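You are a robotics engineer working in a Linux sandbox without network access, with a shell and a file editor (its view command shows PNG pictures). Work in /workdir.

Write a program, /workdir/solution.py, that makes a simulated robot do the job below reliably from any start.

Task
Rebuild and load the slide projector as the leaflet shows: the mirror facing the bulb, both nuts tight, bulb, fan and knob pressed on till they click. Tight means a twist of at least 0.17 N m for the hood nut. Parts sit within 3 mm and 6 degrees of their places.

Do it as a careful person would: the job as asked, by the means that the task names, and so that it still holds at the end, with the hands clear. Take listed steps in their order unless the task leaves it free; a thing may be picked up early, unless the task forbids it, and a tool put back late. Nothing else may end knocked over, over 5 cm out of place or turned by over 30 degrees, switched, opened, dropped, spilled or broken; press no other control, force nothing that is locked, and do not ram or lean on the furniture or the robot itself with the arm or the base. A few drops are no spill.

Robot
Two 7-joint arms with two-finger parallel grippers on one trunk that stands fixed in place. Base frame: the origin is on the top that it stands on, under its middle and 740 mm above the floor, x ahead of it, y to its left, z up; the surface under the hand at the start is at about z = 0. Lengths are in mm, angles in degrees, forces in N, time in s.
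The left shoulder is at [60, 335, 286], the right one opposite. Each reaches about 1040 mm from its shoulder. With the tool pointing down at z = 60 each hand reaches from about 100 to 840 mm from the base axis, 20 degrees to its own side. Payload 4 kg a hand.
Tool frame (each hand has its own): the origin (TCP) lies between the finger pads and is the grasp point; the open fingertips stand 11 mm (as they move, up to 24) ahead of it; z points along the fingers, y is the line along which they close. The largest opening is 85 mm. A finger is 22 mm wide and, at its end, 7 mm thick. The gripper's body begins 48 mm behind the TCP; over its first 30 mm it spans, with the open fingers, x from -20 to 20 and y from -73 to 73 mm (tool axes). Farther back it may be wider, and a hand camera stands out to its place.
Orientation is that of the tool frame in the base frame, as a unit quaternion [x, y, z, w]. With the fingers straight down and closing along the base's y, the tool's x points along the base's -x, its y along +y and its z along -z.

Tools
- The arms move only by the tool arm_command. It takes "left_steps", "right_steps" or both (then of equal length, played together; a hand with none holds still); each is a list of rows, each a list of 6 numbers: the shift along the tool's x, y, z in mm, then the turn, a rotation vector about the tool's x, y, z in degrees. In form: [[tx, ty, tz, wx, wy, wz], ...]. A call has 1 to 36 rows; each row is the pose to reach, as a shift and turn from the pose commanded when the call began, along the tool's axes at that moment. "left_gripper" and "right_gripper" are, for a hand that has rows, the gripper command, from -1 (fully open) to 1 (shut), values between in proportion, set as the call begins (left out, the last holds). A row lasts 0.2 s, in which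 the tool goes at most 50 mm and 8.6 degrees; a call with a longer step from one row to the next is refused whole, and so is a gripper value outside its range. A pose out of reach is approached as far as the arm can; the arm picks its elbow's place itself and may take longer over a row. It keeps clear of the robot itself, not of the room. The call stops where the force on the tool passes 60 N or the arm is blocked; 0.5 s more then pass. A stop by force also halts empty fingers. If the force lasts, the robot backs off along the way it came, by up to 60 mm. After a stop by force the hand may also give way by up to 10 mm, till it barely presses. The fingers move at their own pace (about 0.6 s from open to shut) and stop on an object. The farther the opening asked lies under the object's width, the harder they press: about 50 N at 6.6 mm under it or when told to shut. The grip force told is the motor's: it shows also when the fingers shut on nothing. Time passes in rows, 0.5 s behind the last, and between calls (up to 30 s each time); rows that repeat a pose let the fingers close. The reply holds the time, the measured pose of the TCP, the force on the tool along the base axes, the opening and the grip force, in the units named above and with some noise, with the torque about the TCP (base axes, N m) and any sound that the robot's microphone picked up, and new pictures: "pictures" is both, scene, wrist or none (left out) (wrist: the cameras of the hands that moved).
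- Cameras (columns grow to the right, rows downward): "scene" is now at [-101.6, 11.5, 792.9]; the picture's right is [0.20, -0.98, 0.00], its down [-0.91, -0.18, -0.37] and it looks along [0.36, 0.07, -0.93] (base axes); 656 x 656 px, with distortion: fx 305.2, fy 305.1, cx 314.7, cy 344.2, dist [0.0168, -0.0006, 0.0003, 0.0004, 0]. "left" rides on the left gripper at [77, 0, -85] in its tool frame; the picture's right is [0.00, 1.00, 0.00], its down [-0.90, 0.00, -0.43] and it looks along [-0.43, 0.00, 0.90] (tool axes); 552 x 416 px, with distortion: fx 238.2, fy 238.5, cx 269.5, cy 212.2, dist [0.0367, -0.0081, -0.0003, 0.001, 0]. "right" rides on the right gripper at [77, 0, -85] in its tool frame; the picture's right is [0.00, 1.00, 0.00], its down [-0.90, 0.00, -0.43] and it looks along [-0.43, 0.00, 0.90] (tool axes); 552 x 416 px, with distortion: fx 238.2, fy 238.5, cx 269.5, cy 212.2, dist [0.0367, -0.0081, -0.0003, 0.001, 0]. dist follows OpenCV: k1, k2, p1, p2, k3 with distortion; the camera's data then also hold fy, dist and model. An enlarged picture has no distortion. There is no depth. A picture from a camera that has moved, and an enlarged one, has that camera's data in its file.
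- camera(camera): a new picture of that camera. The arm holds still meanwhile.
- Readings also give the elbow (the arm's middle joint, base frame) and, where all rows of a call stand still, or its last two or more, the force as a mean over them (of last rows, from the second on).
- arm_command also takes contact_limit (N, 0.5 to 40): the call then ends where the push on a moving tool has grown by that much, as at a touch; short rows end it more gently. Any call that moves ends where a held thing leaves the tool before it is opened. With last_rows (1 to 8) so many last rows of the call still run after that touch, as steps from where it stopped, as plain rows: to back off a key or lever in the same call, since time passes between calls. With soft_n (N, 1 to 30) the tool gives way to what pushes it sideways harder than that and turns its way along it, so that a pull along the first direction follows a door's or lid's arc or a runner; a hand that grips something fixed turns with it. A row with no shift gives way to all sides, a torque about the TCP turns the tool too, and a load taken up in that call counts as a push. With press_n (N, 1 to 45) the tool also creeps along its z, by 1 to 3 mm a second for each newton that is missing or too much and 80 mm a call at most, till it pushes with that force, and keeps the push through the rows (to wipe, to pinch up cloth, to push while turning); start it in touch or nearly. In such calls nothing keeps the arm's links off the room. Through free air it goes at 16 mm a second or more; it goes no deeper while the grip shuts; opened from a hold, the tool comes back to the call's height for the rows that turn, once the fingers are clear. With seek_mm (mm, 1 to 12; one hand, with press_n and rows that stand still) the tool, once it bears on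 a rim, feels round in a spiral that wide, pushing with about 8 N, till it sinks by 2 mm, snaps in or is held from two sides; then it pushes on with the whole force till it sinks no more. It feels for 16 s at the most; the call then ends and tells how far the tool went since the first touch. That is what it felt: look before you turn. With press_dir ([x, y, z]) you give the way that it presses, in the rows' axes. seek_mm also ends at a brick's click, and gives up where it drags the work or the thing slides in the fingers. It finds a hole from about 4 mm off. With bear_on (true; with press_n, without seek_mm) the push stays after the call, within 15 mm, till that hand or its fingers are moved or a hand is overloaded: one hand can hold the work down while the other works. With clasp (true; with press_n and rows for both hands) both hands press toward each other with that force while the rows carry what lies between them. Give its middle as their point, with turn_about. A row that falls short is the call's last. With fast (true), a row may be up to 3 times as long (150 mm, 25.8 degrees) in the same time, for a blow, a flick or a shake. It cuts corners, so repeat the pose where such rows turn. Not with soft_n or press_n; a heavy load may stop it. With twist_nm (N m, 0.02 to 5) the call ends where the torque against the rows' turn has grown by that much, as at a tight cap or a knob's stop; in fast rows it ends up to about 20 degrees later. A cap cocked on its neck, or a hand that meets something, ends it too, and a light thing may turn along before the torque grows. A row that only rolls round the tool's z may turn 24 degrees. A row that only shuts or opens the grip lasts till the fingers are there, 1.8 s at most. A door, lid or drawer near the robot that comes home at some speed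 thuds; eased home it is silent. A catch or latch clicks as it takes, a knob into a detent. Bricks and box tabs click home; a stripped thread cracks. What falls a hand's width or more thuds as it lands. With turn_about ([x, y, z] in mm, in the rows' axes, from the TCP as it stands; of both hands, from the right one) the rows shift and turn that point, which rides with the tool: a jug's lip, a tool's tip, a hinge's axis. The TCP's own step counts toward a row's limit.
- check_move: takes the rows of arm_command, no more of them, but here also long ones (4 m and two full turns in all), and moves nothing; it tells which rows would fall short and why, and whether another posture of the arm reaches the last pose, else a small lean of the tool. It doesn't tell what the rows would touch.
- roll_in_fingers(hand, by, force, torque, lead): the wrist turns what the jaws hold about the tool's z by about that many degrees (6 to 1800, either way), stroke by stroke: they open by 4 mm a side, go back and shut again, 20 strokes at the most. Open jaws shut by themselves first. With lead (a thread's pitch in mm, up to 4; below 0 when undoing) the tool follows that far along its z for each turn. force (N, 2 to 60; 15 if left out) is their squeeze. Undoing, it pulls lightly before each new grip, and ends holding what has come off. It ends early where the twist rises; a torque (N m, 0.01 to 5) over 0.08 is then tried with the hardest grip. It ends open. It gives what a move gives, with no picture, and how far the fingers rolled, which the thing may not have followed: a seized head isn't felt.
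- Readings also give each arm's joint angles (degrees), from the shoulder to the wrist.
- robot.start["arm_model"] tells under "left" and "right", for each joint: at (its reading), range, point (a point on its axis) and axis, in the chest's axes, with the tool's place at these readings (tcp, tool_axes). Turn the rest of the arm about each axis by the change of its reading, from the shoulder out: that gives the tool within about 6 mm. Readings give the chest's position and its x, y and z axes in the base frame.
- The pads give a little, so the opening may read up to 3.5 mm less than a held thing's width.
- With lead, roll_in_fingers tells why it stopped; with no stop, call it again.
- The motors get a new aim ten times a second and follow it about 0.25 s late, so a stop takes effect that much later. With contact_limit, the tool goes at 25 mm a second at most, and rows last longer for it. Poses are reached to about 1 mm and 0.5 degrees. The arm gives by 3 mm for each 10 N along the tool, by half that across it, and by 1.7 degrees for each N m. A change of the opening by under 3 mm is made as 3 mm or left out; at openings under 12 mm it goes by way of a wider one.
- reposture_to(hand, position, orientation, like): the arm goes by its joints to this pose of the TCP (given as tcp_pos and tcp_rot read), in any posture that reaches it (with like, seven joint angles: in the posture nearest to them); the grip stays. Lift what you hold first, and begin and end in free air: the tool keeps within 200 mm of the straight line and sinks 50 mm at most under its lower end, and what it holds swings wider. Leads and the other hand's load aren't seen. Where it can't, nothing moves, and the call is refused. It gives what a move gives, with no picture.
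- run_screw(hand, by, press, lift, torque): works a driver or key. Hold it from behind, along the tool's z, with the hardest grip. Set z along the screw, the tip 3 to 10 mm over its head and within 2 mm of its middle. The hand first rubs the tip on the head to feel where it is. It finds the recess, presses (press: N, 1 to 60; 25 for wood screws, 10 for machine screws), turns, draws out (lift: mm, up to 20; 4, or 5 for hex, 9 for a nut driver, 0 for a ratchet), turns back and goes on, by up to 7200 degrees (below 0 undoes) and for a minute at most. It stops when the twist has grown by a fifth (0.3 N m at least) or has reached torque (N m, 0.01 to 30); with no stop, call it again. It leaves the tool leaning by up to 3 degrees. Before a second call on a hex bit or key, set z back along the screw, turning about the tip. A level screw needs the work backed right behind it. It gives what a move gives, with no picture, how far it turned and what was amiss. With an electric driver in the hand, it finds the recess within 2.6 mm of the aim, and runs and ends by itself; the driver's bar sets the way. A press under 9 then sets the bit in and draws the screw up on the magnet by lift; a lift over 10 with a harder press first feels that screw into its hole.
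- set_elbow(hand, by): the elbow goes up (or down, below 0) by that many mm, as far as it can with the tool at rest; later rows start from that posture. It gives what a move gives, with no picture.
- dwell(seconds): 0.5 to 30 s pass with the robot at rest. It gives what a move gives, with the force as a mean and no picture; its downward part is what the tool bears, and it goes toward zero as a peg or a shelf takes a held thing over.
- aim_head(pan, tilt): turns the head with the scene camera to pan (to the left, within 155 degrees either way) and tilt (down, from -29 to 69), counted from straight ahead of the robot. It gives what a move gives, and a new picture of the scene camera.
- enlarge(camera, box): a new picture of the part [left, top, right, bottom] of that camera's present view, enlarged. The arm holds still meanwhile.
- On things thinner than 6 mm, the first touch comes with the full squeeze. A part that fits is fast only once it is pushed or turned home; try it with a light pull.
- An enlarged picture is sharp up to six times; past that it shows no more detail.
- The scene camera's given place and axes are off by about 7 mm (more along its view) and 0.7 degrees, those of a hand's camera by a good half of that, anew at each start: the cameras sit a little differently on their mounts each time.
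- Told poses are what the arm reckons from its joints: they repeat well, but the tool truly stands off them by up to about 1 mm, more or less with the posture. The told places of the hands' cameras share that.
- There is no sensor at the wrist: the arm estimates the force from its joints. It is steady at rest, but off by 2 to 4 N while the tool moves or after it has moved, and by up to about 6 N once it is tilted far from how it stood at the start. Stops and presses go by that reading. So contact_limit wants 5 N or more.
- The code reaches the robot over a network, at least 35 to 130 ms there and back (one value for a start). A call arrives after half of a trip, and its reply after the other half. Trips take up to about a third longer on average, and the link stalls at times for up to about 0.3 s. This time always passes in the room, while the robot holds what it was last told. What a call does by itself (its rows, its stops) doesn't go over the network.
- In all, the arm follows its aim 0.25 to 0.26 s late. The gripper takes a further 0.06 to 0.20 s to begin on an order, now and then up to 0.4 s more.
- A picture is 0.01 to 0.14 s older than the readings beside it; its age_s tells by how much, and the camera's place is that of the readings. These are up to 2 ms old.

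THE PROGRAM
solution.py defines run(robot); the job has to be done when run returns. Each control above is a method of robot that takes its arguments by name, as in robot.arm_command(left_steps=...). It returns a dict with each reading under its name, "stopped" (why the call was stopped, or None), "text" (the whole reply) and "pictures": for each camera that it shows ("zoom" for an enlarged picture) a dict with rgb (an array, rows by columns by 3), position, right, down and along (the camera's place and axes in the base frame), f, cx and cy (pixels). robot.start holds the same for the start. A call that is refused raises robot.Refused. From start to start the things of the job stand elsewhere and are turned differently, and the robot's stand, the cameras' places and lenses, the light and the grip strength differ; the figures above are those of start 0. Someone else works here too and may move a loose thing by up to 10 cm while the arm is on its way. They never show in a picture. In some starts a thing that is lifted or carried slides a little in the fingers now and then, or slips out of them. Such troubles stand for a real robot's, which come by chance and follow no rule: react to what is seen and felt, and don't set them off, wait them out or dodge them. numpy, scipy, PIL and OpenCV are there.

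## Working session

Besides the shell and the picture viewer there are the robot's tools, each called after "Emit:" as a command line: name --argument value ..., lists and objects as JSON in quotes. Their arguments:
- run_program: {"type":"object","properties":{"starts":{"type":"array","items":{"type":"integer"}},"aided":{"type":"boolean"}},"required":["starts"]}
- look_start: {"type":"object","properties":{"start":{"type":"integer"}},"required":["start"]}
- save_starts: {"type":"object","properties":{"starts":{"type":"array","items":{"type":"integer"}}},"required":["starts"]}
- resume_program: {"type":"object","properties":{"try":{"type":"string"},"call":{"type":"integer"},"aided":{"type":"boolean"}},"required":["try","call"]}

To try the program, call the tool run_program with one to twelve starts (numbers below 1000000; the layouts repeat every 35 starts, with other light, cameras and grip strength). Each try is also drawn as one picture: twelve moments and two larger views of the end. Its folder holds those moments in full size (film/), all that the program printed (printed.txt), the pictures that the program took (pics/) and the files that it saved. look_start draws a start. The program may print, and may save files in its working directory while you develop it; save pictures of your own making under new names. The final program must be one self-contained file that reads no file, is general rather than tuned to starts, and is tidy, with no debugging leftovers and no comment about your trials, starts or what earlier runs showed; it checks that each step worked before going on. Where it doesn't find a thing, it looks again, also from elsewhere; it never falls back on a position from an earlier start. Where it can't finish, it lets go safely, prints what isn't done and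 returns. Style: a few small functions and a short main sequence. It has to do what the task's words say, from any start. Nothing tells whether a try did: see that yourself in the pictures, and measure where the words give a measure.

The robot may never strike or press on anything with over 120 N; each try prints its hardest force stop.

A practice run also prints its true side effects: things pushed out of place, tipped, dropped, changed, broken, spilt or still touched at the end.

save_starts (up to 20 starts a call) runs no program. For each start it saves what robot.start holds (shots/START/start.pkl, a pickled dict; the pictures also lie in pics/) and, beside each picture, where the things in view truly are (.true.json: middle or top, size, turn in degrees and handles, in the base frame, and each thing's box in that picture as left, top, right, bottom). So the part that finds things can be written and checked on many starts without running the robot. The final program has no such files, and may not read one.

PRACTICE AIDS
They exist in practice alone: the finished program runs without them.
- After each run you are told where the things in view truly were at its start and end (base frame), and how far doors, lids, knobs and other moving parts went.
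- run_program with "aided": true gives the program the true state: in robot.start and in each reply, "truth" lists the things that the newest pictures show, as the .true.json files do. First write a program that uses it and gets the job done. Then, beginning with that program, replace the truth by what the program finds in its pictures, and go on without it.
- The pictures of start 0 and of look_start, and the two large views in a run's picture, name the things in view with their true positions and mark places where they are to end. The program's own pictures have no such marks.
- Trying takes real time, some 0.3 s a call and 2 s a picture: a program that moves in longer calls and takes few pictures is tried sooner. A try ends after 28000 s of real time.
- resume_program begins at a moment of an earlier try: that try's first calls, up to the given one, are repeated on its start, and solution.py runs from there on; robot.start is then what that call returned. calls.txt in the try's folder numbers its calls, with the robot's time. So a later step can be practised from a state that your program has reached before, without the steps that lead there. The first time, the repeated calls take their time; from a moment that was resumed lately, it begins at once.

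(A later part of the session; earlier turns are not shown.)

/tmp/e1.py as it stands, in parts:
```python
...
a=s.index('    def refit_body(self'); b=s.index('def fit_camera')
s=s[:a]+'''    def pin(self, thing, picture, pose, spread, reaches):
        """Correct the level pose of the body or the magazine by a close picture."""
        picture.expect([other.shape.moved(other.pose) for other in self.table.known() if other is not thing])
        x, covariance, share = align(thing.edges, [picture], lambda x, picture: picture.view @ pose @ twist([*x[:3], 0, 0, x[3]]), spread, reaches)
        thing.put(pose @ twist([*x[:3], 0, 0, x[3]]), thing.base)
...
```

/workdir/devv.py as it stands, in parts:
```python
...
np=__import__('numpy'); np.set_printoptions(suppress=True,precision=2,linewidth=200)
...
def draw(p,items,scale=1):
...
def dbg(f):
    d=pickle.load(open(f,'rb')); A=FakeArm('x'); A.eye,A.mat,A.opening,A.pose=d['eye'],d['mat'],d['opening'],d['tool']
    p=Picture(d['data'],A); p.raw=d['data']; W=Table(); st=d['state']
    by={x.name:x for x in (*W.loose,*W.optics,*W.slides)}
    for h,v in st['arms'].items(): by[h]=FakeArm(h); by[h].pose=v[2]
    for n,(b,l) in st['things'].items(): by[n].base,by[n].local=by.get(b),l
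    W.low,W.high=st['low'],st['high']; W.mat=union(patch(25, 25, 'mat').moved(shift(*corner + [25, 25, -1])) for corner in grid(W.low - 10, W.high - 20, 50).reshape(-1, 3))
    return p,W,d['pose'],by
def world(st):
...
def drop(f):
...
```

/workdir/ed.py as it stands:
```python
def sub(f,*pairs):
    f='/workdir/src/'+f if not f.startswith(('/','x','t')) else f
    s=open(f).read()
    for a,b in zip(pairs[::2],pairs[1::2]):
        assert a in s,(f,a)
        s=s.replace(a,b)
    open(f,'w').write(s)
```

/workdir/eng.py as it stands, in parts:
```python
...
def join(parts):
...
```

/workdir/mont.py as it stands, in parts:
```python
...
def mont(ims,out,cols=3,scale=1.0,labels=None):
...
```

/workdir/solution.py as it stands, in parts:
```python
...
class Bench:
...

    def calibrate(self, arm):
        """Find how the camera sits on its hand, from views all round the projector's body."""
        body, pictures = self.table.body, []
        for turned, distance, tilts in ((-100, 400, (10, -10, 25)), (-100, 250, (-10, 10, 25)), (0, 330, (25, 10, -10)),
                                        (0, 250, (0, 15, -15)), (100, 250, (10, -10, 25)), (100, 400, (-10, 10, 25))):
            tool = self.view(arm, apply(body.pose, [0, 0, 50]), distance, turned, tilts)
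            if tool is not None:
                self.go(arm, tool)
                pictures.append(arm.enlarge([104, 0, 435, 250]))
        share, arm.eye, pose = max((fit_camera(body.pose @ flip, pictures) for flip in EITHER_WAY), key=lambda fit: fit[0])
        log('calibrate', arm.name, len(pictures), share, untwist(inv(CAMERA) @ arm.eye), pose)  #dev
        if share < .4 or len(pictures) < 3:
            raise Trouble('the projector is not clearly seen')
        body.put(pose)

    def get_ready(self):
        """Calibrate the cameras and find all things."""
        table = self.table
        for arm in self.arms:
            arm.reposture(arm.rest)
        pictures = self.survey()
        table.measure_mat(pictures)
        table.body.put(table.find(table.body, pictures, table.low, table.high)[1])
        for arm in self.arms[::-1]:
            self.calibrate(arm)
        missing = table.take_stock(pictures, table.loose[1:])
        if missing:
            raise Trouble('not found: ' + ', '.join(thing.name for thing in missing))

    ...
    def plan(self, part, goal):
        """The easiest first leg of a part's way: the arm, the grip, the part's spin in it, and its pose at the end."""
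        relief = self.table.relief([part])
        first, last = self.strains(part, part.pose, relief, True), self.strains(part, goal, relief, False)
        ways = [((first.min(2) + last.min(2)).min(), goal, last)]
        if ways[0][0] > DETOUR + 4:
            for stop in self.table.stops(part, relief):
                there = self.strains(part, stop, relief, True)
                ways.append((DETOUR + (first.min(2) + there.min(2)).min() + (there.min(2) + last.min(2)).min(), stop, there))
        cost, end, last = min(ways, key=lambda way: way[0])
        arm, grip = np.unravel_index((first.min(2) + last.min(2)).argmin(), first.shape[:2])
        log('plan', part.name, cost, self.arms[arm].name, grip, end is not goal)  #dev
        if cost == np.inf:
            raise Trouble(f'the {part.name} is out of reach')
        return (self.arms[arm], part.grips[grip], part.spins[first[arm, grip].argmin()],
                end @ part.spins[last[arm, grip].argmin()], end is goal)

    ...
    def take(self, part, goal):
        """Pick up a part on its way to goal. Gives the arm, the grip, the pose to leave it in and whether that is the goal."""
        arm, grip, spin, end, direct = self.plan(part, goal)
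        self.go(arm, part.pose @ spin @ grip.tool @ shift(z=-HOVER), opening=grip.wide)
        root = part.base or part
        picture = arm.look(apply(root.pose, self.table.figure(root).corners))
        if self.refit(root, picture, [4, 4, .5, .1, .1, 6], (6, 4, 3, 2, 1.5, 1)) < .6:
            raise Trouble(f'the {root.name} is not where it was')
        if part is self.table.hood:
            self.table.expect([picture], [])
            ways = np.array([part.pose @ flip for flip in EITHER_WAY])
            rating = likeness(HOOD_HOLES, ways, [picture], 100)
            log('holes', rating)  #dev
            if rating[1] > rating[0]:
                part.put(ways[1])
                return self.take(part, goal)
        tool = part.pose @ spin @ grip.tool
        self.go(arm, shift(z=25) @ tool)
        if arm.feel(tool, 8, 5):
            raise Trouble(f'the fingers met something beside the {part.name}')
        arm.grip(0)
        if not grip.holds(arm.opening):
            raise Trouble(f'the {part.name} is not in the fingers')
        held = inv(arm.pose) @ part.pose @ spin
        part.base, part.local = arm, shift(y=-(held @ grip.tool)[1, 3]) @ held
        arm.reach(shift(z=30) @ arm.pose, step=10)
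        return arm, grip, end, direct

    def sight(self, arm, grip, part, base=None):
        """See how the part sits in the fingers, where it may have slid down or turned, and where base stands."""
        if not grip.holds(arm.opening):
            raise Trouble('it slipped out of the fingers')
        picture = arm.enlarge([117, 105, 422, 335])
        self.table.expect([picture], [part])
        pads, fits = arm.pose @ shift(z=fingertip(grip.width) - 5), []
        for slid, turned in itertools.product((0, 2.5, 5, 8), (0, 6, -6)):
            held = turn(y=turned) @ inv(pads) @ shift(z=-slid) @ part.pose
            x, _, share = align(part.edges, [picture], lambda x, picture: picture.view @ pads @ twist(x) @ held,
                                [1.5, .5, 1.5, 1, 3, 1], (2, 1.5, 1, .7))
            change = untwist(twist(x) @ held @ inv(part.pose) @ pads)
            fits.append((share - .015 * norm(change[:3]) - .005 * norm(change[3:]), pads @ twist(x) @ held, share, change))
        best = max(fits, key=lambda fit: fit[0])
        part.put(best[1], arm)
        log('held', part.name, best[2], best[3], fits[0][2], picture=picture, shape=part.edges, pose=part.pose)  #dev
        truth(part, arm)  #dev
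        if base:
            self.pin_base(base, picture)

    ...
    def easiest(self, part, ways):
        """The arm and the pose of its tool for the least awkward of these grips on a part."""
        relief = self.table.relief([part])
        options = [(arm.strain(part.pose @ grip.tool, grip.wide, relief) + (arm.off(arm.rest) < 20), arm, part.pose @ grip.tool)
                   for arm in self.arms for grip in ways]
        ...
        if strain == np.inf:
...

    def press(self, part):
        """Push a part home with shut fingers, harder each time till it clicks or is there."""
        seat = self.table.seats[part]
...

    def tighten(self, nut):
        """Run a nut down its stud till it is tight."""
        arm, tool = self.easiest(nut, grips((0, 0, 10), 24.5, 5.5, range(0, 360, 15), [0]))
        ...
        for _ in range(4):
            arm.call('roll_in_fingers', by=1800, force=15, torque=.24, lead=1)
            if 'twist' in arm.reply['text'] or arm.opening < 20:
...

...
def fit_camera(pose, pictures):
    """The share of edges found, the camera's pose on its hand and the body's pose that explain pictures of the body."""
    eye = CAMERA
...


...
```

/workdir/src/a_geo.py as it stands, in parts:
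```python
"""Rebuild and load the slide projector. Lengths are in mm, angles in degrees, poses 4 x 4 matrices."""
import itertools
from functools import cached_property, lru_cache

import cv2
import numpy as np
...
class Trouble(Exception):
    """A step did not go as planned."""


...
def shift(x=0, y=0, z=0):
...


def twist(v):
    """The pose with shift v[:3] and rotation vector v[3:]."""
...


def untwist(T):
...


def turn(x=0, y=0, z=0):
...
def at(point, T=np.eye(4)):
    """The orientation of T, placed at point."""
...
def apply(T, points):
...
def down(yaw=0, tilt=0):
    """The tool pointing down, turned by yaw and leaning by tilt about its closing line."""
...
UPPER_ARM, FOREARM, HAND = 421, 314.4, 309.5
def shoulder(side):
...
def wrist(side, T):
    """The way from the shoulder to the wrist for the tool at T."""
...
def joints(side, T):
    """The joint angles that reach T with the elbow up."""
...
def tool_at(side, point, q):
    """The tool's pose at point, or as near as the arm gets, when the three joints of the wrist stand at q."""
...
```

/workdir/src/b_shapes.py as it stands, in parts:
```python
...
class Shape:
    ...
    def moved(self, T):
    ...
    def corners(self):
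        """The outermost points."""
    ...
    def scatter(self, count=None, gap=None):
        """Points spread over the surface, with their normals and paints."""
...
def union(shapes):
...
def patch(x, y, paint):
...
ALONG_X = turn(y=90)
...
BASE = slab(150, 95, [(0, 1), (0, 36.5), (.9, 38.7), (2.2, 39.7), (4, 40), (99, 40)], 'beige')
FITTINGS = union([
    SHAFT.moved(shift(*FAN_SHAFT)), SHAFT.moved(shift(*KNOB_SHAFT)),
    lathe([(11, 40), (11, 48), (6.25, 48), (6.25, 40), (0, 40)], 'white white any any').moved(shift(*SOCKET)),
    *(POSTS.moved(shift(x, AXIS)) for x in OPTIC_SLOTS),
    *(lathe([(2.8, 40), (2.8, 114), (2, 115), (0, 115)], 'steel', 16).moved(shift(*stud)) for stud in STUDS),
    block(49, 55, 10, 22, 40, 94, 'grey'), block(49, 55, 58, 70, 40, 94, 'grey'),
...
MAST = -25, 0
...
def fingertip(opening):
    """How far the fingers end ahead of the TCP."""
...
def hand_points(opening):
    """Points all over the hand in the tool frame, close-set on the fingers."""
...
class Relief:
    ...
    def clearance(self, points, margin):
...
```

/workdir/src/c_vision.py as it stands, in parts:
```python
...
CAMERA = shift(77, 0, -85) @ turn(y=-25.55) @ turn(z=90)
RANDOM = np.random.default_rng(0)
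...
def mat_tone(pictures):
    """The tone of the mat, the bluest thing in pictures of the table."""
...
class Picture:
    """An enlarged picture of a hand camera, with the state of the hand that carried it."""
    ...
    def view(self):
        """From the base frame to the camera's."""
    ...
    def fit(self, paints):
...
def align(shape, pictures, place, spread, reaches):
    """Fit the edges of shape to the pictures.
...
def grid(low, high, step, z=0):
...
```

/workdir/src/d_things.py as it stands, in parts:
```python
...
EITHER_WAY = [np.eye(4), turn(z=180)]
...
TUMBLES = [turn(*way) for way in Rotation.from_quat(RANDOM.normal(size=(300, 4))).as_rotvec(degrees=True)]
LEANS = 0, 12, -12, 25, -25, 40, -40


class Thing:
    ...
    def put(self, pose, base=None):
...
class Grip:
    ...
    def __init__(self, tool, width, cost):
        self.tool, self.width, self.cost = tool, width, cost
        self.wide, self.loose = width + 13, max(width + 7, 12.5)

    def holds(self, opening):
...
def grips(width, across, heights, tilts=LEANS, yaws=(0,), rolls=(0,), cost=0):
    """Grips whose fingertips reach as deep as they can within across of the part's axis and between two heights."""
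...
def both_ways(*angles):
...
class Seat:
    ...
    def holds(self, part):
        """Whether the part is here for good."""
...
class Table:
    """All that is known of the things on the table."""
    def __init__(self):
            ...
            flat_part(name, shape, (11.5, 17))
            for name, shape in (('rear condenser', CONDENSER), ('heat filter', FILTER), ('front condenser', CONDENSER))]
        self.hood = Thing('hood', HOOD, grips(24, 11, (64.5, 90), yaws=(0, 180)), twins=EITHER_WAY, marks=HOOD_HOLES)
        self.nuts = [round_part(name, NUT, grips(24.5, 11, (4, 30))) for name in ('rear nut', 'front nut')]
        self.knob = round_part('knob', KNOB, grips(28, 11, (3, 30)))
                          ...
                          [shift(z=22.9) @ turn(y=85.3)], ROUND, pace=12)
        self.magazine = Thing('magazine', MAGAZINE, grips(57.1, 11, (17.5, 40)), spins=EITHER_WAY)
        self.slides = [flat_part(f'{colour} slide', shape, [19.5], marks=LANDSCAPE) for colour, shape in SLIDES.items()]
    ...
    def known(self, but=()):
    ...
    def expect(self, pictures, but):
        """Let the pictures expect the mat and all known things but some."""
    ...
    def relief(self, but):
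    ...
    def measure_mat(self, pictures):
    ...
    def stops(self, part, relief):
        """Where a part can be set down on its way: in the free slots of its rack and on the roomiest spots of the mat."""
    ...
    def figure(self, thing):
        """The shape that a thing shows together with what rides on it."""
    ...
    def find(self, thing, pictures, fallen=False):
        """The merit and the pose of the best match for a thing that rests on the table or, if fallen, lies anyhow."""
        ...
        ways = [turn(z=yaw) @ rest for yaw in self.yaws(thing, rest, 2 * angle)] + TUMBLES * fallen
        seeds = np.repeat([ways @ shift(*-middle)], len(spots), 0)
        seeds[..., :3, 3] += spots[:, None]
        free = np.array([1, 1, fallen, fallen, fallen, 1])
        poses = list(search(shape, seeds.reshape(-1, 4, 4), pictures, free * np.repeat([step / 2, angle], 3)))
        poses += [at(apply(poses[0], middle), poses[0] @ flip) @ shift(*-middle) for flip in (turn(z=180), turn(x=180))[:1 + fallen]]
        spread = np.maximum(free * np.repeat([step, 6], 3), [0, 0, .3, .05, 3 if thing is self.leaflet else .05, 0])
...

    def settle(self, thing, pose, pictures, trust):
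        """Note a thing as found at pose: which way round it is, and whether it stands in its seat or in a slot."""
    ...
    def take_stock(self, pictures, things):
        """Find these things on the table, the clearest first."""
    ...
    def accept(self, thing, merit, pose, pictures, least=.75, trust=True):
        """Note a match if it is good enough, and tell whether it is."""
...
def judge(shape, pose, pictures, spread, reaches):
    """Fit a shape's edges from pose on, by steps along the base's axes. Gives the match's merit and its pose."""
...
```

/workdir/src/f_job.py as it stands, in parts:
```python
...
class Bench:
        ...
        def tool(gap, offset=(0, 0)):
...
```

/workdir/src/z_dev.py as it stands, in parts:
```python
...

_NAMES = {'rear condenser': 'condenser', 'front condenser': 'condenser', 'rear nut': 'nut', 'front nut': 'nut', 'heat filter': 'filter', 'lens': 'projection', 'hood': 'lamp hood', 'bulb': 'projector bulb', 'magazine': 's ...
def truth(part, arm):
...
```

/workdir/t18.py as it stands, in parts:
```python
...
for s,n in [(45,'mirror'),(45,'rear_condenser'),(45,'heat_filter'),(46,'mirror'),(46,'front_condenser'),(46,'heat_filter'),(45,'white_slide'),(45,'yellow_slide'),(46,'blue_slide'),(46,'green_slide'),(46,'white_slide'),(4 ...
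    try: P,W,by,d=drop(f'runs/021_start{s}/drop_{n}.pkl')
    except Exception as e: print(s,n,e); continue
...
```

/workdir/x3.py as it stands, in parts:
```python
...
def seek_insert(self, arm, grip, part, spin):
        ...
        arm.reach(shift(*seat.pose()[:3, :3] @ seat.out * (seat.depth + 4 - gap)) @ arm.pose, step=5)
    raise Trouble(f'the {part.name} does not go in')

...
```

```bash
cd /workdir; python3 - <<'E'
from ed import sub
sub('d_things.py',"for flip in (turn(z=180), turn(x=180))[:1 + fallen]]","\n                  for flip in (inv(rest) @ turn(z=180) @ rest, turn(x=180))[:1 + fallen]]","@ shift(*-middle) \n","@ shift(*-middle)\n")
sub('a_geo.py','''    """A step did not go as planned."""
''','''    """A step did not go as planned; things names those that may not be where they were thought to be."""

    def __init__(self, text, *things):
        super().__init__(text)
        self.things = things
''')
E
cat > src/e_arms.py <<'E'


# ---------------------------------------------------------------- the arms

class Arm:
    """One arm, with its gripper and its camera."""

    def __init__(self, robot, name, side):
        self.robot, self.name, self.side, self.eye, self.mat = robot, name, side, CAMERA, 0
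        self.rest = at([300, 600 * side, 400], down(180 + 48 * side))
        self.clicks = 0
        self.read(robot.start)

    def read(self, reply):
        position, rotation, self.opening, self.angles = (
            np.array(reply[f'{self.name}_{key}']) for key in ('tcp_pos', 'tcp_rot', 'opening', 'joint angles'))
        self.pose, self.reply = shift(*position), reply
        self.pose[:3, :3] = Rotation.from_quat(rotation).as_matrix()
        self.clicks += any(line.startswith('heard') and ('snap' in line or 'click' in line) for line in reply['text'].splitlines())

    def call(self, control, **arguments):
        try:
            self.read(getattr(self.robot, control)(**arguments))
        except self.robot.Refused as refusal:
            raise Trouble(f'{control} was refused: {refusal}')

    def reposture(self, pose):
        self.call('reposture_to', hand=self.name, position=pose[:3, 3].tolist(), like=joints(self.side, pose).clip(-170, 170).tolist(),
                  orientation=Rotation.from_matrix(pose[:3, :3]).as_quat().tolist())

    def rows(self, rows, opening=None, **options):
        """Play rows. Gives the reason if they were stopped."""
        if opening is not None:
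            options[f'{self.name}_gripper'] = float(np.clip(1 - opening / 42.5, -1, 1))
        self.call('arm_command', **{f'{self.name}_steps': np.array(rows).tolist()}, **options)
        if 'left the tool' in str(self.reply['stopped']):
            raise Trouble('it slipped out of the fingers')
        return self.reply['stopped']

    def move(self, *poses, step=45, **options):
        """Go through poses on straight lines. Gives the reason if the arm stopped on the way."""
        path = [self.pose]
        for pose in poses:
            start, way = path[-1], untwist(inv(path[-1]) @ pose)
            count = int(max(norm(way[:3]) / step, norm(way[3:]) / 8)) + 1
            path += [start @ twist(way * (i + 1) / count) for i in range(count)]
        for i in range(1, len(path), 35):
            rows = [untwist(inv(self.pose) @ pose) for pose in path[i:i + 35]]
            if self.rows(rows + rows[-1:], **options):
                return self.reply['stopped']
            if self.off(path[i:i + 35][-1]) > 8:
                return 'it fell short'

    def off(self, pose):
        """How far the tool is from pose, in mm or degrees."""
        return abs(untwist(inv(pose) @ self.pose)).max()

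    def reach(self, *poses, **options):
        """Like move, where nothing should be in the way."""
        reason = self.move(*poses, **options)
        if reason:
            raise Trouble(f'the {self.name} arm did not get there: {reason}')

    def creep(self, *poses):
        """Like reach, slowly, among things."""
        self.reach(*poses, step=8, contact_limit=10)

    def feel(self, pose, force, step=2):
        """Go toward pose in one call, till the push has grown by force. Tells whether it did."""
        return self.move(pose, step=max(step, norm(pose[:3, 3] - self.pose[:3, 3]) / 34), contact_limit=force)

    def seek(self, way):
        """Feel round for the hole under a part that bears on a rim, and push it in along way."""
        self.rows([np.zeros(6)] * 2, press_n=11, seek_mm=4, press_dir=(way @ self.pose[:3, :3]).tolist())

    def grip(self, opening):
        self.rows([np.zeros(6)] * 3, opening)

    def raise_elbow(self):
        sag = UPPER_ARM * np.diff(np.cos(np.radians([self.angles[1], joints(self.side, self.pose)[1]])))[0]
        if sag > 25:
            self.call('set_elbow', hand=self.name, by=float(sag - 4))

    def route(self, goal, relief, points):
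        """Poses that take points of the hand straight up, then low over all things to goal, or as near above it as is clear."""
        def clear(T):
            return T[2, 3] + max(15 - relief.clearance(apply(T, points), 15), 0)

        ends = [at([*T[:2, 3], clear(T)], T) for T in (self.pose, goal)]
        angles = np.array([joints(self.side, T)[4:] for T in ends])
        angles[0, 2] += 360 * round((self.angles[6] - angles[0, 2]) / 360)
        x, y, z = (np.array(ends)[:, :3, 3] - shoulder(self.side)).T
        count = int(max(norm(np.diff([x, y, z])) / 18, np.ptp(angles, axis=0).max() / 5)) + 3
        angles = np.linspace(*angles.clip([-90, 12, -170], [90, 114, 170]), count)
        heading, radius, z = np.linspace(*np.c_[np.arctan2(y, x), np.hypot(x, y), z], count).T
        sweep = np.linspace(-.5, .5, count) * min(np.ptp(heading), 2.5)
        radius = np.maximum(radius * np.cos(sweep[0]) / np.cos(sweep), np.minimum(radius, 330))
        places = np.c_[radius * np.cos(heading), radius * np.sin(heading), z] + shoulder(self.side)
        for _ in range(3):
            heights = maximum_filter1d([clear(tool_at(self.side, *step)) for step in zip(places, angles)], 3)
            places[:, 2] = np.minimum(np.maximum.accumulate(heights), np.maximum.accumulate(heights[::-1])[::-1])
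        path = [tool_at(self.side, *step) for step in zip(places, angles)]
        return np.array_split([ends[0], *path, tool_at(self.side, ends[1][:3, 3], angles[-1])], int(np.ptp(angles, axis=0).max() / 60) + 1)

    def swing(self, goal, relief, load=(), step=45, **options):
        """Follow the route to goal, piece by piece, since the elbow sinks aside as the wrist turns."""
        points = np.vstack([hand_points(int(max(self.opening, options.get('opening', 0)))), *load])
        for piece in self.route(goal, relief, points):
            self.raise_elbow()
            gone = np.cumsum(norm(np.diff(piece[:, :3, 3], axis=0, prepend=self.pose[None, :3, 3]), axis=1))
            self.reach(*piece, step=step, **options)
        self.raise_elbow()

    def enlarge(self, box):
        return Picture(self.robot.enlarge(camera=self.name, box=[int(side) for side in box])['pictures']['zoom'], self)

    def look(self, points):
        """An enlarged picture that shows these points."""
        seen = apply(inv(self.pose @ self.eye), points)
        pixels = seen[:, :2] / np.maximum(seen[:, 2:], 1) * 238 + [270, 212]
        size = np.array([552, 416])
        half = size / 2 * np.clip((np.ptp(pixels, axis=0) / size).max() + .08, .25, .8)
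        middle = np.clip((pixels.min(0) + pixels.max(0)) / 2, half, size - half)
        return self.enlarge([*(middle - half), *(middle + half)])

    def strain(self, tool, opening, relief):
        """How awkward it is to lower the hand to this pose; infinite where it can't be done."""
        if abs(tool[2, 1]) > .6 or tool[2, 2] > -.35 or tool[2, 3] - abs(tool[2, 1]) * opening / 2 < 0:
            return np.inf
        own, hand = shoulder(self.side)[:2], np.linspace(*apply(tool, [[0, 0, -HAND], [0, 0, -90]])[:, :2], 10)
        links = np.r_[np.linspace(own, hand[0], 30), hand]
        room = min(norm(links - MAST, axis=1).min() - 85, norm(links - own * [1, -1], axis=1).min() - 135,
                   norm(hand - own, axis=1).min() - 120)
        if room < -25 or not 252 < norm(wrist(self.side, tool)) < 727:
            return np.inf
        points = apply(tool, hand_points(int(opening)))
        tight = sum(relief.clearance(points, margin) < -1.5 for margin in relief.MARGINS)
        if tight == len(relief.MARGINS):
            return np.inf
        raised = shift(z=max(60, 30 - relief.clearance(points, 15))) @ tool
        spans = [norm(wrist(self.side, T)) for T in (tool, raised)]
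        swivel, bend, roll = np.transpose([joints(self.side, T)[4:] for T in (tool, raised)])
        bent = (np.sin(np.radians(bend)) * np.cos(np.radians(swivel))).min()
        if max(spans) > 727 or bent < .1 or bend.max() > 114 or abs(roll).max() > 166:
            return np.inf
        lean = np.degrees(np.arccos(min(-tool[2, 2], 1)))
        return ((0, .5, 1.5, 4, 8)[tight] + lean / 40 + lean ** 2 / 900 + 12 * abs(tool[2, 1])
                + max(abs(roll[0]) - 100, 0) / 15 + abs(roll[0]) / 200 + 12 * max(.35 - bent, 0)
                + max(60 - room, 0) / 15 + max(-room, 0) / 2 + max(280 - min(spans), 0) / 30 + max(max(spans) - 680, 0) / 30)
E
python3 - <<'E'
from ed import sub
sub('e_arms.py',"""            gone = np.cumsum(norm(np.diff(piece[:, :3, 3], axis=0, prepend=self.pose[None, :3, 3]), axis=1))
""","")
E
```

```text
(no output)
```

```bash
cd /workdir; python3 - <<'E'
from ed import sub
sub('e_arms.py',"def route(self, goal, relief, points):","def route(self, goal, relief, points, step):",
"        count = int(max(norm(np.diff([x, y, z])) / 18, np.ptp(angles, axis=0).max() / 5)) + 3\n",
"        count = 3 * int(max(1.15 * norm(np.diff([x, y, z])) / step, np.ptp(angles, axis=0).max() / 7)) + 4\n",
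"""            heights = maximum_filter1d([clear(tool_at(self.side, *step)) for step in zip(places, angles)], 3)
""","""            heights = maximum_filter1d([clear(tool_at(self.side, *pair)) for pair in zip(places, angles)], 7)
""",
"""        path = [tool_at(self.side, *step) for step in zip(places, angles)]
        return np.array_split([ends[0], *path, tool_at(self.side, ends[1][:3, 3], angles[-1])], int(np.ptp(angles, axis=0).max() / 60) + 1)
""","""        path = [tool_at(self.side, *pair) for pair in (*zip(places[::3], angles[::3]), (ends[1][:3, 3], angles[-1]))]
        return np.array_split([ends[0], *path], int(np.ptp(angles, axis=0).max() / 60) + 1)
""","self.route(goal, relief, points):","self.route(goal, relief, points, step):")
E
cat > src/f_job.py <<'E'


# ---------------------------------------------------------------- looking

class Lookout:
    """The two arms, moving their cameras over the table."""

    def __init__(self, robot):
        self.arms, self.table = (Arm(robot, 'left', 1), Arm(robot, 'right', -1)), Table()

    def load(self, arm):
        return [thing for thing in self.table.known() if thing.base is arm]

    def go(self, arm, goal, **options):
        """Swing one arm to goal, or as near above it as is clear, with the other one out of its way."""
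        relief = self.table.relief(self.arms)
        for other in self.arms:
            if other is not arm and other.off(other.rest) > 20:
                other.swing(other.rest, relief)
        load = [apply(part.local, np.r_[part.shape.corners, part.shape.scatter(600)[0]]) for part in self.load(arm)]
        arm.swing(goal, relief, load, min([45] + [part.pace for part in self.load(arm)]), **options)

    def survey(self):
        """Pictures of the whole table from both hands, from slightly different places each time."""
        pictures = []
        for arm in self.arms:
            own = []
            for x, y, yaw in ((380, 450, 90), (380, 30, 90), (330, 200, 0)):
                tool = down(180 + yaw * arm.side, 9)
                eye = [x, y * arm.side, 500] + RANDOM.uniform(-25, 25, 3) * [1, 1, 0]
                self.go(arm, at(eye - apply(tool, CAMERA[:3, 3]), tool), opening=85)
                own += [arm.enlarge([left, 0, left + 331, 250]) for left in (0, 221)]
            if arm.mat is None:
                arm.mat = mat_tone(own)
            pictures += own
        return pictures

    def views(self, arm, point, distance, turns, tilts, relief):
        """Reachable poses from which the camera sees point above the fingers, each with its strain."""
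        way, found = point - shoulder(arm.side), []
        for turned, tilt in itertools.product(turns, tilts):
            tool = down(np.degrees(np.arctan2(way[1], way[0])) + 180 + turned, tilt)
            tool = at(point - apply(tool @ CAMERA, [0, -.34 * distance, .94 * distance]), tool)
            strain = arm.strain(tool, 85, relief)
            if strain < np.inf and relief.clearance(apply(tool, hand_points(85)), 15) > 15:
                sight = np.linspace(point, apply(tool, CAMERA[:3, 3]), 60)[5:]
                found.append((strain + 5 * (relief.clearance(sight, 0) < 0), tool))
        return found

    def look_round(self, point, distance, but=()):
        """Pictures of what lies round a point, from three sides."""
        relief = self.table.relief([*self.arms, *but])
        choices = {arm: self.views(arm, point, distance, range(-120, 121, 30), (-30, -15, 0, 15, 30), relief) for arm in self.arms}
        arm = max(choices, key=lambda arm: sum(strain < 6 for strain, _ in choices[arm]) + len(choices[arm]) / 9 + 6 * (arm.off(arm.rest) > 20))
        if len(choices[arm]) < 3:
            return self.look_round(point, distance + 50, but) if distance < 420 else self.survey()
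        pictures, seen = [], [np.array([0, 0, -9])]
        for _ in range(3):
            _, tool = max(choices[arm], key=lambda view: min(.7, *(norm(view[1][:3, 2] - way) for way in seen))
                          - view[0] / 25 - arm.off(view[1]) / 1000)
            self.go(arm, tool, opening=85)
            pictures.append(arm.enlarge([104, 0, 435, 250]))
            seen.append(tool[:3, 2])
        return pictures

    def calibrate(self, arm):
        """Find how the camera sits on its hand, from views all round the projector's body."""
        body, pictures, relief = self.table.body, [], self.table.relief([])
        for turned, distance, tilt in ((-100, 400, 10), (-100, 250, -10), (0, 330, 25), (0, 250, 0), (100, 250, 10), (100, 400, -10)):
            views = self.views(arm, apply(body.pose, [0, 0, 50]), distance, [turned], [tilt, -tilt, tilt + 15, tilt - 15], relief)
            for _, tool in [view for view in views if view[1][0, 3] < 500][:1]:
                self.go(arm, tool)
                pictures.append(arm.enlarge([104, 0, 435, 250]))
        share, eye, pose = max((fit_camera(body.pose @ flip, pictures) for flip in EITHER_WAY), key=lambda fit: fit[0])
        log('calibrate', arm.name, len(pictures), share, untwist(inv(CAMERA) @ eye), pose)  #dev
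        if share < .4 or len(pictures) < 3:
            raise Trouble('the projector is not clearly seen')
        arm.eye = eye
        body.put(pose)

    def get_ready(self):
        """Calibrate the cameras and find all things."""
        table = self.table
        for arm in self.arms:
            arm.reposture(arm.rest)
        pictures = self.survey()
        table.measure_mat(pictures)
        table.body.put(table.find(table.body, pictures)[1])
        for arm in self.arms[::-1]:
            self.calibrate(arm)
        table.take_stock(pictures, table.loose[1:])
        for thing in table.loose:
            if thing.local is None:
                self.locate(thing, pictures, needed=bool(thing.grips) or thing in table.racks)
        for thing in (table.optics[0], table.hood):
            self.locate(thing, trust=False)

    def locate(self, thing, overview=None, trust=True, needed=True):
        """Find a thing anew, by a close look where it should be or where a look at the whole table shows it."""
        aim = None if thing.local is None else thing.middle
        for least in (.8, .7, .7, .6, .5):
            pictures = self.look_round(aim, 230 + np.ptp(thing.shape.corners) / 2, [thing]) if aim is not None else overview or self.survey()
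            merit, pose = self.table.find(thing, pictures, bool(thing.grips))
            seen, overview = apply(pose, thing.shape.corners.mean(0)), None
            away = np.inf if aim is None else norm(seen - aim)
            log('locate', thing.name, merit, away, pose, pictures=pictures, shape=thing.shape, pose=pose)  #dev
            if away < 90 and self.table.accept(thing, merit, pose, pictures, least, trust):
                return
            aim = seen if merit > .55 or merit > .3 and away > 15 else None
        if needed:
            raise Trouble(f'the {thing.name} is not to be seen', thing)

    def refit(self, thing, picture):
        """Correct the pose of a thing by a picture from close by."""
        self.table.expect([picture], [thing])
        shape = self.table.figure(thing)
        merit, pose = judge(shape, thing.pose, [picture], [4, 4, .5, .1, .1, 6], (6, 4, 3, 2, 1.5, 1))
        log('refit', thing.name, merit, pose[:3, 3] - thing.pose[:3, 3], untwist(pose @ inv(thing.pose))[3:], picture=picture, shape=shape, pose=pose)  #dev
        if merit < .5:
            raise Trouble(f'the {thing.name} is not where it was', thing)
        thing.put(pose)

    def pin(self, thing, picture):
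        """Correct the level pose of the body, the magazine or a rack by a close picture."""
        if thing.base:
            self.pin(thing.base, picture)
            pose, spread, reaches = self.table.seats[thing].pose(), [.8, .8, .3, .4], (1.5, 1, .7)
            pose = min(pose @ EITHER_WAY, key=lambda way: norm(way - thing.pose))
        else:
            pose, spread, reaches = at([*thing.pose[:2, 3], 0], thing.pose), [1.5, 1.5, .6, .4], (3, 2, 1.5, 1, .8)
        picture.expect([other.shape.moved(other.pose) for other in self.table.known() if other is not thing])
        x, _, share = align(thing.edges, [picture], lambda x, picture: picture.view @ pose @ twist([*x[:3], 0, 0, x[3]]), spread, reaches)
        thing.put(pose @ twist([*x[:3], 0, 0, x[3]]), thing.base)
        log('pin', thing.name, share, x, picture=picture, shape=thing.edges, pose=thing.pose)  #dev

    def sight(self, arm, grip, part, base=None):
        """See how the part sits in the fingers, where it may have slid down or turned, and where base stands."""
        if not grip.holds(arm.opening):
            raise Trouble('it slipped out of the fingers')
        picture = arm.enlarge([117, 105, 422, 335])
        self.table.expect([picture], [part])
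        pads, fits = arm.pose @ shift(z=fingertip(grip.width) - 5), []
        for slid, turned in itertools.product((0, 2.5, 5, 8, 11), (0, 6, -6, 13, -13)):
            held = turn(y=turned) @ inv(pads) @ shift(z=-slid) @ part.pose
            x, _, share = align(part.edges, [picture], lambda x, picture: picture.view @ pads @ twist(x) @ held,
                                [1.5, .5, 1.5, 1, 3, 1], (2, 1.5, 1, .7))
            change = untwist(twist(x) @ held @ inv(part.pose) @ pads)
            fits.append((share - .015 * norm(change[:3]) - .005 * norm(change[3:]), pads @ twist(x) @ held, share, change))
        best = max(fits, key=lambda fit: fit[0])
        part.put(best[1], arm)
        log('held', part.name, best[2], best[3], fits[0][2], picture=picture, shape=part.edges, pose=part.pose)  #dev
        truth(part, arm)  #dev
        if base:
            self.pin(base, picture)

    def inspect(self, arm, part):
        """See that a part just let go is in its seat."""
        self.go(arm, shift(z=40) @ arm.pose)
        picture = arm.enlarge([117, 80, 422, 310])
        self.table.expect([picture], [part])
        merit, pose = judge(part.shape, part.pose, [picture], [1, 1, 1, .5, .5, .5], (2, 1.5, 1, .7))
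        log('inspect', part.name, merit, (pose - part.pose)[:3, 3], picture=picture, shape=part.shape, pose=pose)  #dev
        truth(part, arm)  #dev
        if merit < .5:
            raise Trouble(f'the {part.name} does not show in its place')


def fit_camera(pose, pictures):
    """The share of edges found, the camera's pose on its hand and the body's pose that explain pictures of the body."""
    eye = CAMERA
    for shape, reaches in ((BASE + FITTINGS, (20, 14, 10, 7, 5, 3)), (FITTINGS, (3, 2, 1.5, 1.2, 1.2))):
        x, _, share = align(shape, pictures, lambda x, picture: inv(picture.tool @ eye @ twist(x[:6])) @ pose @ twist([*x[6:9], 0, 0, x[9]]),
                            [3, 3, 10, .5, .5, .5, 10, 10, 1, 3], reaches)
        eye, pose = eye @ twist(x[:6]), pose @ twist([*x[6:9], 0, 0, x[9]])
    return share, eye, pose


# ---------------------------------------------------------------- taking and placing

DETOUR = 5


class Fitter(Lookout):
    """The two arms, putting parts in their seats."""

    def __init__(self, robot):
        super().__init__(robot)
        self.misses, self.source = Counter(), None

    def strains(self, part, pose, relief, spare):
        """For each arm, grip and spin, the strain of holding the part at pose with the fingers open by spare."""
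        return np.array([[[arm.strain(pose @ spin @ grip.tool, grip.opening(spare), relief) for spin in part.spins]
                          for grip in part.grips] for arm in self.arms])

    def plan(self, part):
        """The first leg of a part's easiest way to its seat: the arm, the grip, the seat to go to and the part's spin at both ends."""
        relief, seats = self.table.relief([part]), [self.table.seats[part]]
        costs = np.array([[grip.cost + 3 * self.misses[arm, grip] for grip in part.grips] for arm in self.arms])
        first = self.strains(part, part.pose, relief, WIDE) + costs[..., None]
        onward = self.strains(part, seats[0].pose(seats[0].short), relief, LOOSE)[None]
        if (first.min(2) + onward[0].min(2)).min() > DETOUR + 5:
            seats += self.table.stops(part, relief)
            there = np.array([self.strains(part, stop.pose(), relief, WIDE) for stop in seats[1:]]).reshape(-1, *first.shape)
            for _ in range(3):
                further = (there.min(3) + costs + onward.min((0, 3))).min((1, 2))
                onward = np.r_[onward[:1], there + DETOUR + further[:, None, None, None]]
        total = first.min(2) + onward.min(3)
        seat, arm, grip = np.unravel_index(total.argmin(), total.shape)
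        log('plan', part.name, total.min(), first[arm, grip].min(), self.arms[arm].name, grip, seat and (getattr(seats[seat].base, 'name', ''), untwist(seats[seat].pose()).round()))  #dev
        if total.min() == np.inf:
            raise Trouble(f'the {part.name} is out of reach')
        return (self.arms[arm], part.grips[grip], seats[seat],
                part.spins[first[arm, grip].argmin()], part.spins[onward[seat, arm, grip].argmin()])

    def take(self, arm, grip, part, spin):
        """Look closely at a part, and pick it up."""
        self.go(arm, part.pose @ spin @ grip.tool @ shift(z=-100), opening=grip.opening(WIDE))
        root = part.base if part.base in self.table.racks else part
        self.refit(root, arm.look(apply(root.pose, self.table.figure(root).corners)))
        tool = part.pose @ spin @ grip.tool
        start = tool @ shift(*tool[2, :3] * [25, 0, 25])
        self.go(arm, start)
        arm.creep(start)
        if arm.feel(tool, 8, 5) and arm.off(tool) > 3:
            raise Trouble(f'the fingers met something beside the {part.name}', root)
        arm.grip(0)
        if not grip.holds(arm.opening):
            raise Trouble(f'the {part.name} is not in the fingers', root)
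        held, self.source = inv(arm.pose) @ part.pose @ spin, arm.pose
        part.base, part.local = arm, shift(y=-(held @ grip.tool)[1, 3]) @ held
        arm.reach(shift(z=30) @ arm.pose, step=10)

    def insert(self, arm, grip, part, seat, spin):
        """Bring the held part to a seat by sight and lead it in, feeling round where it lands on a rim."""
        def tool(gap):
            return seat.pose(gap) @ spin @ inv(part.local)

        entry, clicks = seat.depth + 4, arm.clicks
        self.go(arm, shift(z=35) @ tool(entry))
        self.sight(arm, grip, part, seat.base)
        for _ in range(3):
            arm.creep(shift(z=10) @ tool(entry))
            self.sight(arm, grip, part, seat.base)
            arm.creep(tool(entry))
            arm.feel(tool(seat.short - seat.force), seat.force)
            if seat.gap(part.pose) > seat.entered - 1:
                arm.seek(-seat.way)
            gap, part.fast = seat.gap(part.pose), seat.clicks and arm.clicks > clicks
            log('gap', part.name, gap, (inv(seat.pose()) @ part.pose)[:3, 3], part.fast)  #dev
            if part.fast or seat.short - 7 < gap < seat.entered or arm.feel(shift(*seat.way * (entry - gap)) @ arm.pose, 14, 5):
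                return self.let_go(arm, part, grip.opening(LOOSE), seat.pose(gap * (gap > seat.short + 2) or seat.short * seat.screws), seat.base)
        raise Trouble(f'the {part.name} does not go in', *filter(None, [seat.base]))

    def let_go(self, arm, part, opening, pose, base=None):
        part.put(pose, base)
        arm.grip(opening)
        arm.reach(shift(z=30) @ arm.pose, step=8)

    def carry(self, part):
        """Take a part to its seat, or to a stop on its way there."""
        arm, grip, seat, spin, last_spin = self.plan(part)
        self.misses[arm, grip] += 1
        self.take(arm, grip, part, spin)
        self.insert(arm, grip, part, seat, last_spin)
        self.misses[arm, grip] -= 1
        if seat.base is None:
            self.locate(part)
        elif seat.holds(part) and not part.fast:
            self.inspect(arm, part)

    def easiest(self, part, ways):
        """The arm and the pose of its tool for the least awkward of these grips on a part."""
        relief = self.table.relief([part])
        options = [(arm.strain(part.pose @ grip.tool, grip.opening(WIDE), relief) + (arm.off(arm.rest) < 20), arm, part.pose @ grip.tool)
                   for arm in self.arms for grip in ways]
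        strain, arm, tool = min(options, key=lambda option: option[0])
        if strain == np.inf:
            raise Trouble(f'the {part.name} is out of reach')
        return arm, tool

    def press(self, part):
        """Push a part home with shut fingers, harder each time till it clicks or is there."""
        seat, top = self.table.seats[part], part.shape.corners[:, 2].max()
        arm, tool = self.easiest(part, grips(0, 5, (top, top + 22), both_ways(0, 15, 90), range(0, 360, 30)))
        before, clicks, start = seat.gap(part.pose), arm.clicks, shift(*seat.way * 16) @ tool
        self.go(arm, start, opening=0)
        arm.creep(start)
        for force, step in ((16, 2), (30, 2), (40, 5)) if seat.out[2] else ((8, 2),):
            arm.feel(shift(*seat.way * -(before + force)) @ tool, force, step)
            gap = before + (arm.pose - tool)[:3, 3] @ seat.way
            log('press', force, gap, arm.clicks - clicks)  #dev
            if arm.clicks > clicks or gap < 1.5 and not seat.clicks:
                break
        part.fast = seat.clicks and (arm.clicks > clicks or abs(gap) < 2)
        part.put(seat.pose(gap * (gap > 2 and not part.fast)), seat.base)
        arm.reach(start, shift(z=15) @ start, step=10)
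        if gap < -5 or not seat.holds(part):
            raise Trouble(f'the {part.name} does not go home')

    def tighten(self, nut):
        """Run a nut down its stud till it is tight."""
        seat = self.table.seats[nut]
        arm, tool = self.easiest(nut, grips(24.5, 11, (4.5, 30), [0], range(0, 360, 15)))
        self.go(arm, shift(z=15) @ tool, opening=34)
        arm.creep(shift(z=15) @ tool, tool)
        for _ in range(5):
            arm.call('roll_in_fingers', hand=arm.name, by=1800, force=15, torque=.24, lead=1)
            if arm.reply['stopped']:
                break
        gap = seat.gap(nut.pose) + (arm.pose - tool)[2, 3]
        log('tighten', gap, arm.reply['stopped'])  #dev
        nut.fast = 'torque asked' in str(arm.reply['stopped']) and gap < 3
        nut.put(seat.pose(0 if nut.fast else max(gap, 0)), seat.base)
        arm.reach(shift(z=30) @ arm.pose, step=8)
        if not nut.fast:
            raise Trouble(f'the {nut.name} is not tight')

    def free_hands(self):
        """Set down what a hand still holds where it came from, and raise both hands into their usual posture."""
        for arm in self.arms:
            for part in self.load(arm):
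                if arm.opening > 1:
                    with suppress(Trouble):
                        self.go(arm, self.source)
                    with suppress(Trouble):
                        arm.feel(at([*arm.pose[:2, 3], 0], arm.pose), 8)
                part.put(shift(z=-self.table.relief([part]).clearance(apply(part.pose, part.shape.corners), 0)) @ part.pose)
            if arm.off(arm.rest) > 20:
                arm.grip(min(max(arm.opening + 7, 12.5), 85))
                arm.move(shift(z=np.clip(220 - arm.pose[2, 3], 1, 150)) @ arm.pose, step=15)
                if abs(arm.angles - joints(arm.side, arm.pose))[4:].max() > 90:
                    arm.reposture(at([*arm.pose[:2, 3], 400], arm.rest))

    def install(self, part, doubtful=()):
        """Bring a part into its seat for good, looking again and trying anew after each mishap."""
        seat = self.table.seats[part]
        for _ in range(20):
            try:
                if doubtful:
                    self.free_hands()
                    for thing in dict.fromkeys(doubtful):
                        self.locate(thing)
                    doubtful = ()
                if seat.holds(part):
                    return
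                if part.base is not seat.base:
                    self.carry(part)
                elif seat.screws:
                    self.tighten(part)
                else:
                    self.press(part)
            except Trouble as trouble:
                print(f'{part.name}: {trouble}')
                log('trouble', part.name, trouble, [thing.name for thing in trouble.things])  #dev
                doubtful = *trouble.things, part
        raise Trouble(f'the {part.name} is not in its place')

    def review(self, parts):
        """Look over parts that were put in, and put right what has come out."""
        pictures = self.look_round(np.mean([part.middle for part in parts], 0), 280)
        merits = {}
        for part in parts:
            self.table.expect(pictures, [part])
            merits[part] = judge(self.table.figure(part), part.pose, pictures, [1, 1, 1, .5, .5, .5], (2, 1.5, 1, 1))[0]
        log('review', [(part.name, round(merit, 2)) for part, merit in merits.items()], pictures=pictures)  #dev
        for part in parts:
            self.install(part, [part] * bool(merits[part] < .5))

    def stand_down(self):
        with suppress(Trouble):
            self.free_hands()
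        for arm in self.arms:
            with suppress(Trouble):
                self.go(arm, arm.rest, opening=85)
E
cat > src/g_main.py <<'E'


# ---------------------------------------------------------------- the job

def rebuild(fitter):
    """The leaflet's steps, in their order."""
    table = fitter.table
    for part in (table.fan, table.bulb, *table.optics):
        fitter.install(part)
    fitter.review(table.optics)
    for part in (table.hood, *table.nuts, table.knob, table.lens, table.magazine, *table.slides):
        fitter.install(part)
    fitter.review([table.lens, table.magazine, *table.slides])


def run(robot):
    fitter = Fitter(robot)
    try:
        fitter.get_ready()
        rebuild(fitter)
    except Trouble as trouble:
        left = [part.name for part, seat in fitter.table.seats.items() if not seat.holds(part)]
        print(f'Stopped, as {trouble}. Not done: {", ".join(left)}.')
    fitter.stand_down()
E
python3 - <<'E'
from ed import sub
sub('a_geo.py',"import itertools\n","import itertools\nfrom collections import Counter\nfrom contextlib import suppress\n")
sub('e_arms.py',"robot, name, side, CAMERA, 0","robot, name, side, CAMERA, None")
sub('d_things.py',"""        self.wide, self.loose = width + 13, max(width + 7, 12.5)
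""","""
    def opening(self, spare):
        return max(self.width + spare, 12.5)
""","LEANS = 0, 12, -12, 25, -25, 40, -40\n","LEANS = 0, 12, -12, 25, -25, 40, -40\nWIDE, LOOSE = 13, 7\n")
E
cat > t19.py <<'E'
# offline: general find on drop pictures
from devv import *
import re,os
def log(*a,**k):
    if a[0]=='marks' and len(a[2])>1: print('    marks',a[2].round(2))
NAMES={'rear condenser':'condenser','front condenser':'condenser','rear nut':'nut','heat filter':'filter','lens':'projection','hood':'lamp hood','bulb':'projector bulb','magazine':'slide magazine'}
ORDER='mirror rear_condenser heat_filter front_condenser fan bulb rear_nut knob lens white_slide blue_slide yellow_slide green_slide magazine hood'.split()
for s in sys.argv[1].split(','):
    found={}; ims=[]
    for n in ORDER:
        f=f'runs/021_start{s}/drop_{n}.pkl'
        if not os.path.exists(f): continue
        P,W,by,d=drop(f); part=by[n.replace('_',' ')]
        for k,v in found.items(): by[k].put(v)
        t0=time.process_time(); m,pose=W.find(part,P,True); dt=time.process_time()-t0
        part.put(d['before']@(ALONG_X if n=='lens' else np.eye(4)))
        part.put(shift(z=-W.relief([part]).clearance(apply(part.pose,part.shape.corners),0))@part.pose)
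        if m>.5: W.settle(part,pose,P,True); found[part.name]=pose=part.pose
        key=NAMES.get(part.name,part.name.replace(' slide',' photo')); mid=apply(pose,(part.shape.corners.min(0)+part.shape.corners.max(0))/2)
        tr=min([x for x in d['truth'] if key in x['name']] or [dict(centre=[0,0,0])],key=lambda x:norm(mid-x['centre']))
        print(s,n,f'{m:.2f} {dt:.1f}s',mid.round(),(mid-tr['centre']).round(1),'tilt',round(np.degrees(np.arccos(pose[2,2]))),tr.get('tilt'),getattr(part.base,'name',''),flush=True)
        p=max(P,key=lambda p:-abs(p.pixels(apply(p.view,mid))-[276,208]).max()); im=draw(p,[(part.shape,pose)],2); c=(p.pixels(apply(p.view,mid))*2).astype(int).clip(150,[950,680])
        ims.append(im[c[1]-150:c[1]+150,c[0]-150:c[0]+150])
    mont(ims,f'tmp/m{s}.jpg',5)
E
python3 - <<'E'
from ed import sub
s=open('/workdir/devv.py').read()
s=s.replace("    for n,(b,l) in st['things'].items(): by[n].base,by[n].local=by.get(b),l\n    W.low,W.high=st['low'],st['high']; W.mat=union(patch(25, 25, 'mat').moved(shift(*corner + [25, 25, -1])) for corner in grid(W.low - 10, W.high - 20, 50).reshape(-1, 3))\n    return W,by","    for n,(b,l) in st['things'].items(): by[n].base,by[n].local=by.get(b),(l@ALONG_X if n=='lens' and l is not None and 'v2' not in st else l)\n    W.low,W.high=st['low'],st['high']; W.mat=union(patch(25, 25, 'mat').moved(shift(*corner + [25, 25, -1])) for corner in grid(W.low - 10, W.high - 20, 50).reshape(-1, 3))\n    return W,by")
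open('/workdir/devv.py','w').write(s)
E
export OMP_NUM_THREADS=1; (python3 t19.py 45 > tmp/a.txt 2>&1 & python3 t19.py 46,40 > tmp/b.txt 2>&1; wait); cat tmp/a.txt tmp/b.txt
```

```text
Traceback (most recent call last):
  File "/workdir/t19.py", line 18, in <module>
    if m>.5: W.settle(part,pose,P,True); found[part.name]=pose=part.pose
             ~~~~~~~~^^^^^^^^^^^^^^^^^^
  File "/workdir/src/d_things.py", line 228, in settle
    log('marks', thing.name, rating)  #dev
    ^^^
NameError: name 'log' is not defined
Traceback (most recent call last):
  File "/workdir/t19.py", line 18, in <module>
    if m>.5: W.settle(part,pose,P,True); found[part.name]=pose=part.pose
             ~~~~~~~~^^^^^^^^^^^^^^^^^^
  File "/workdir/src/d_things.py", line 228, in settle
    log('marks', thing.name, rating)  #dev
    ^^^
NameError: name 'log' is not defined
```

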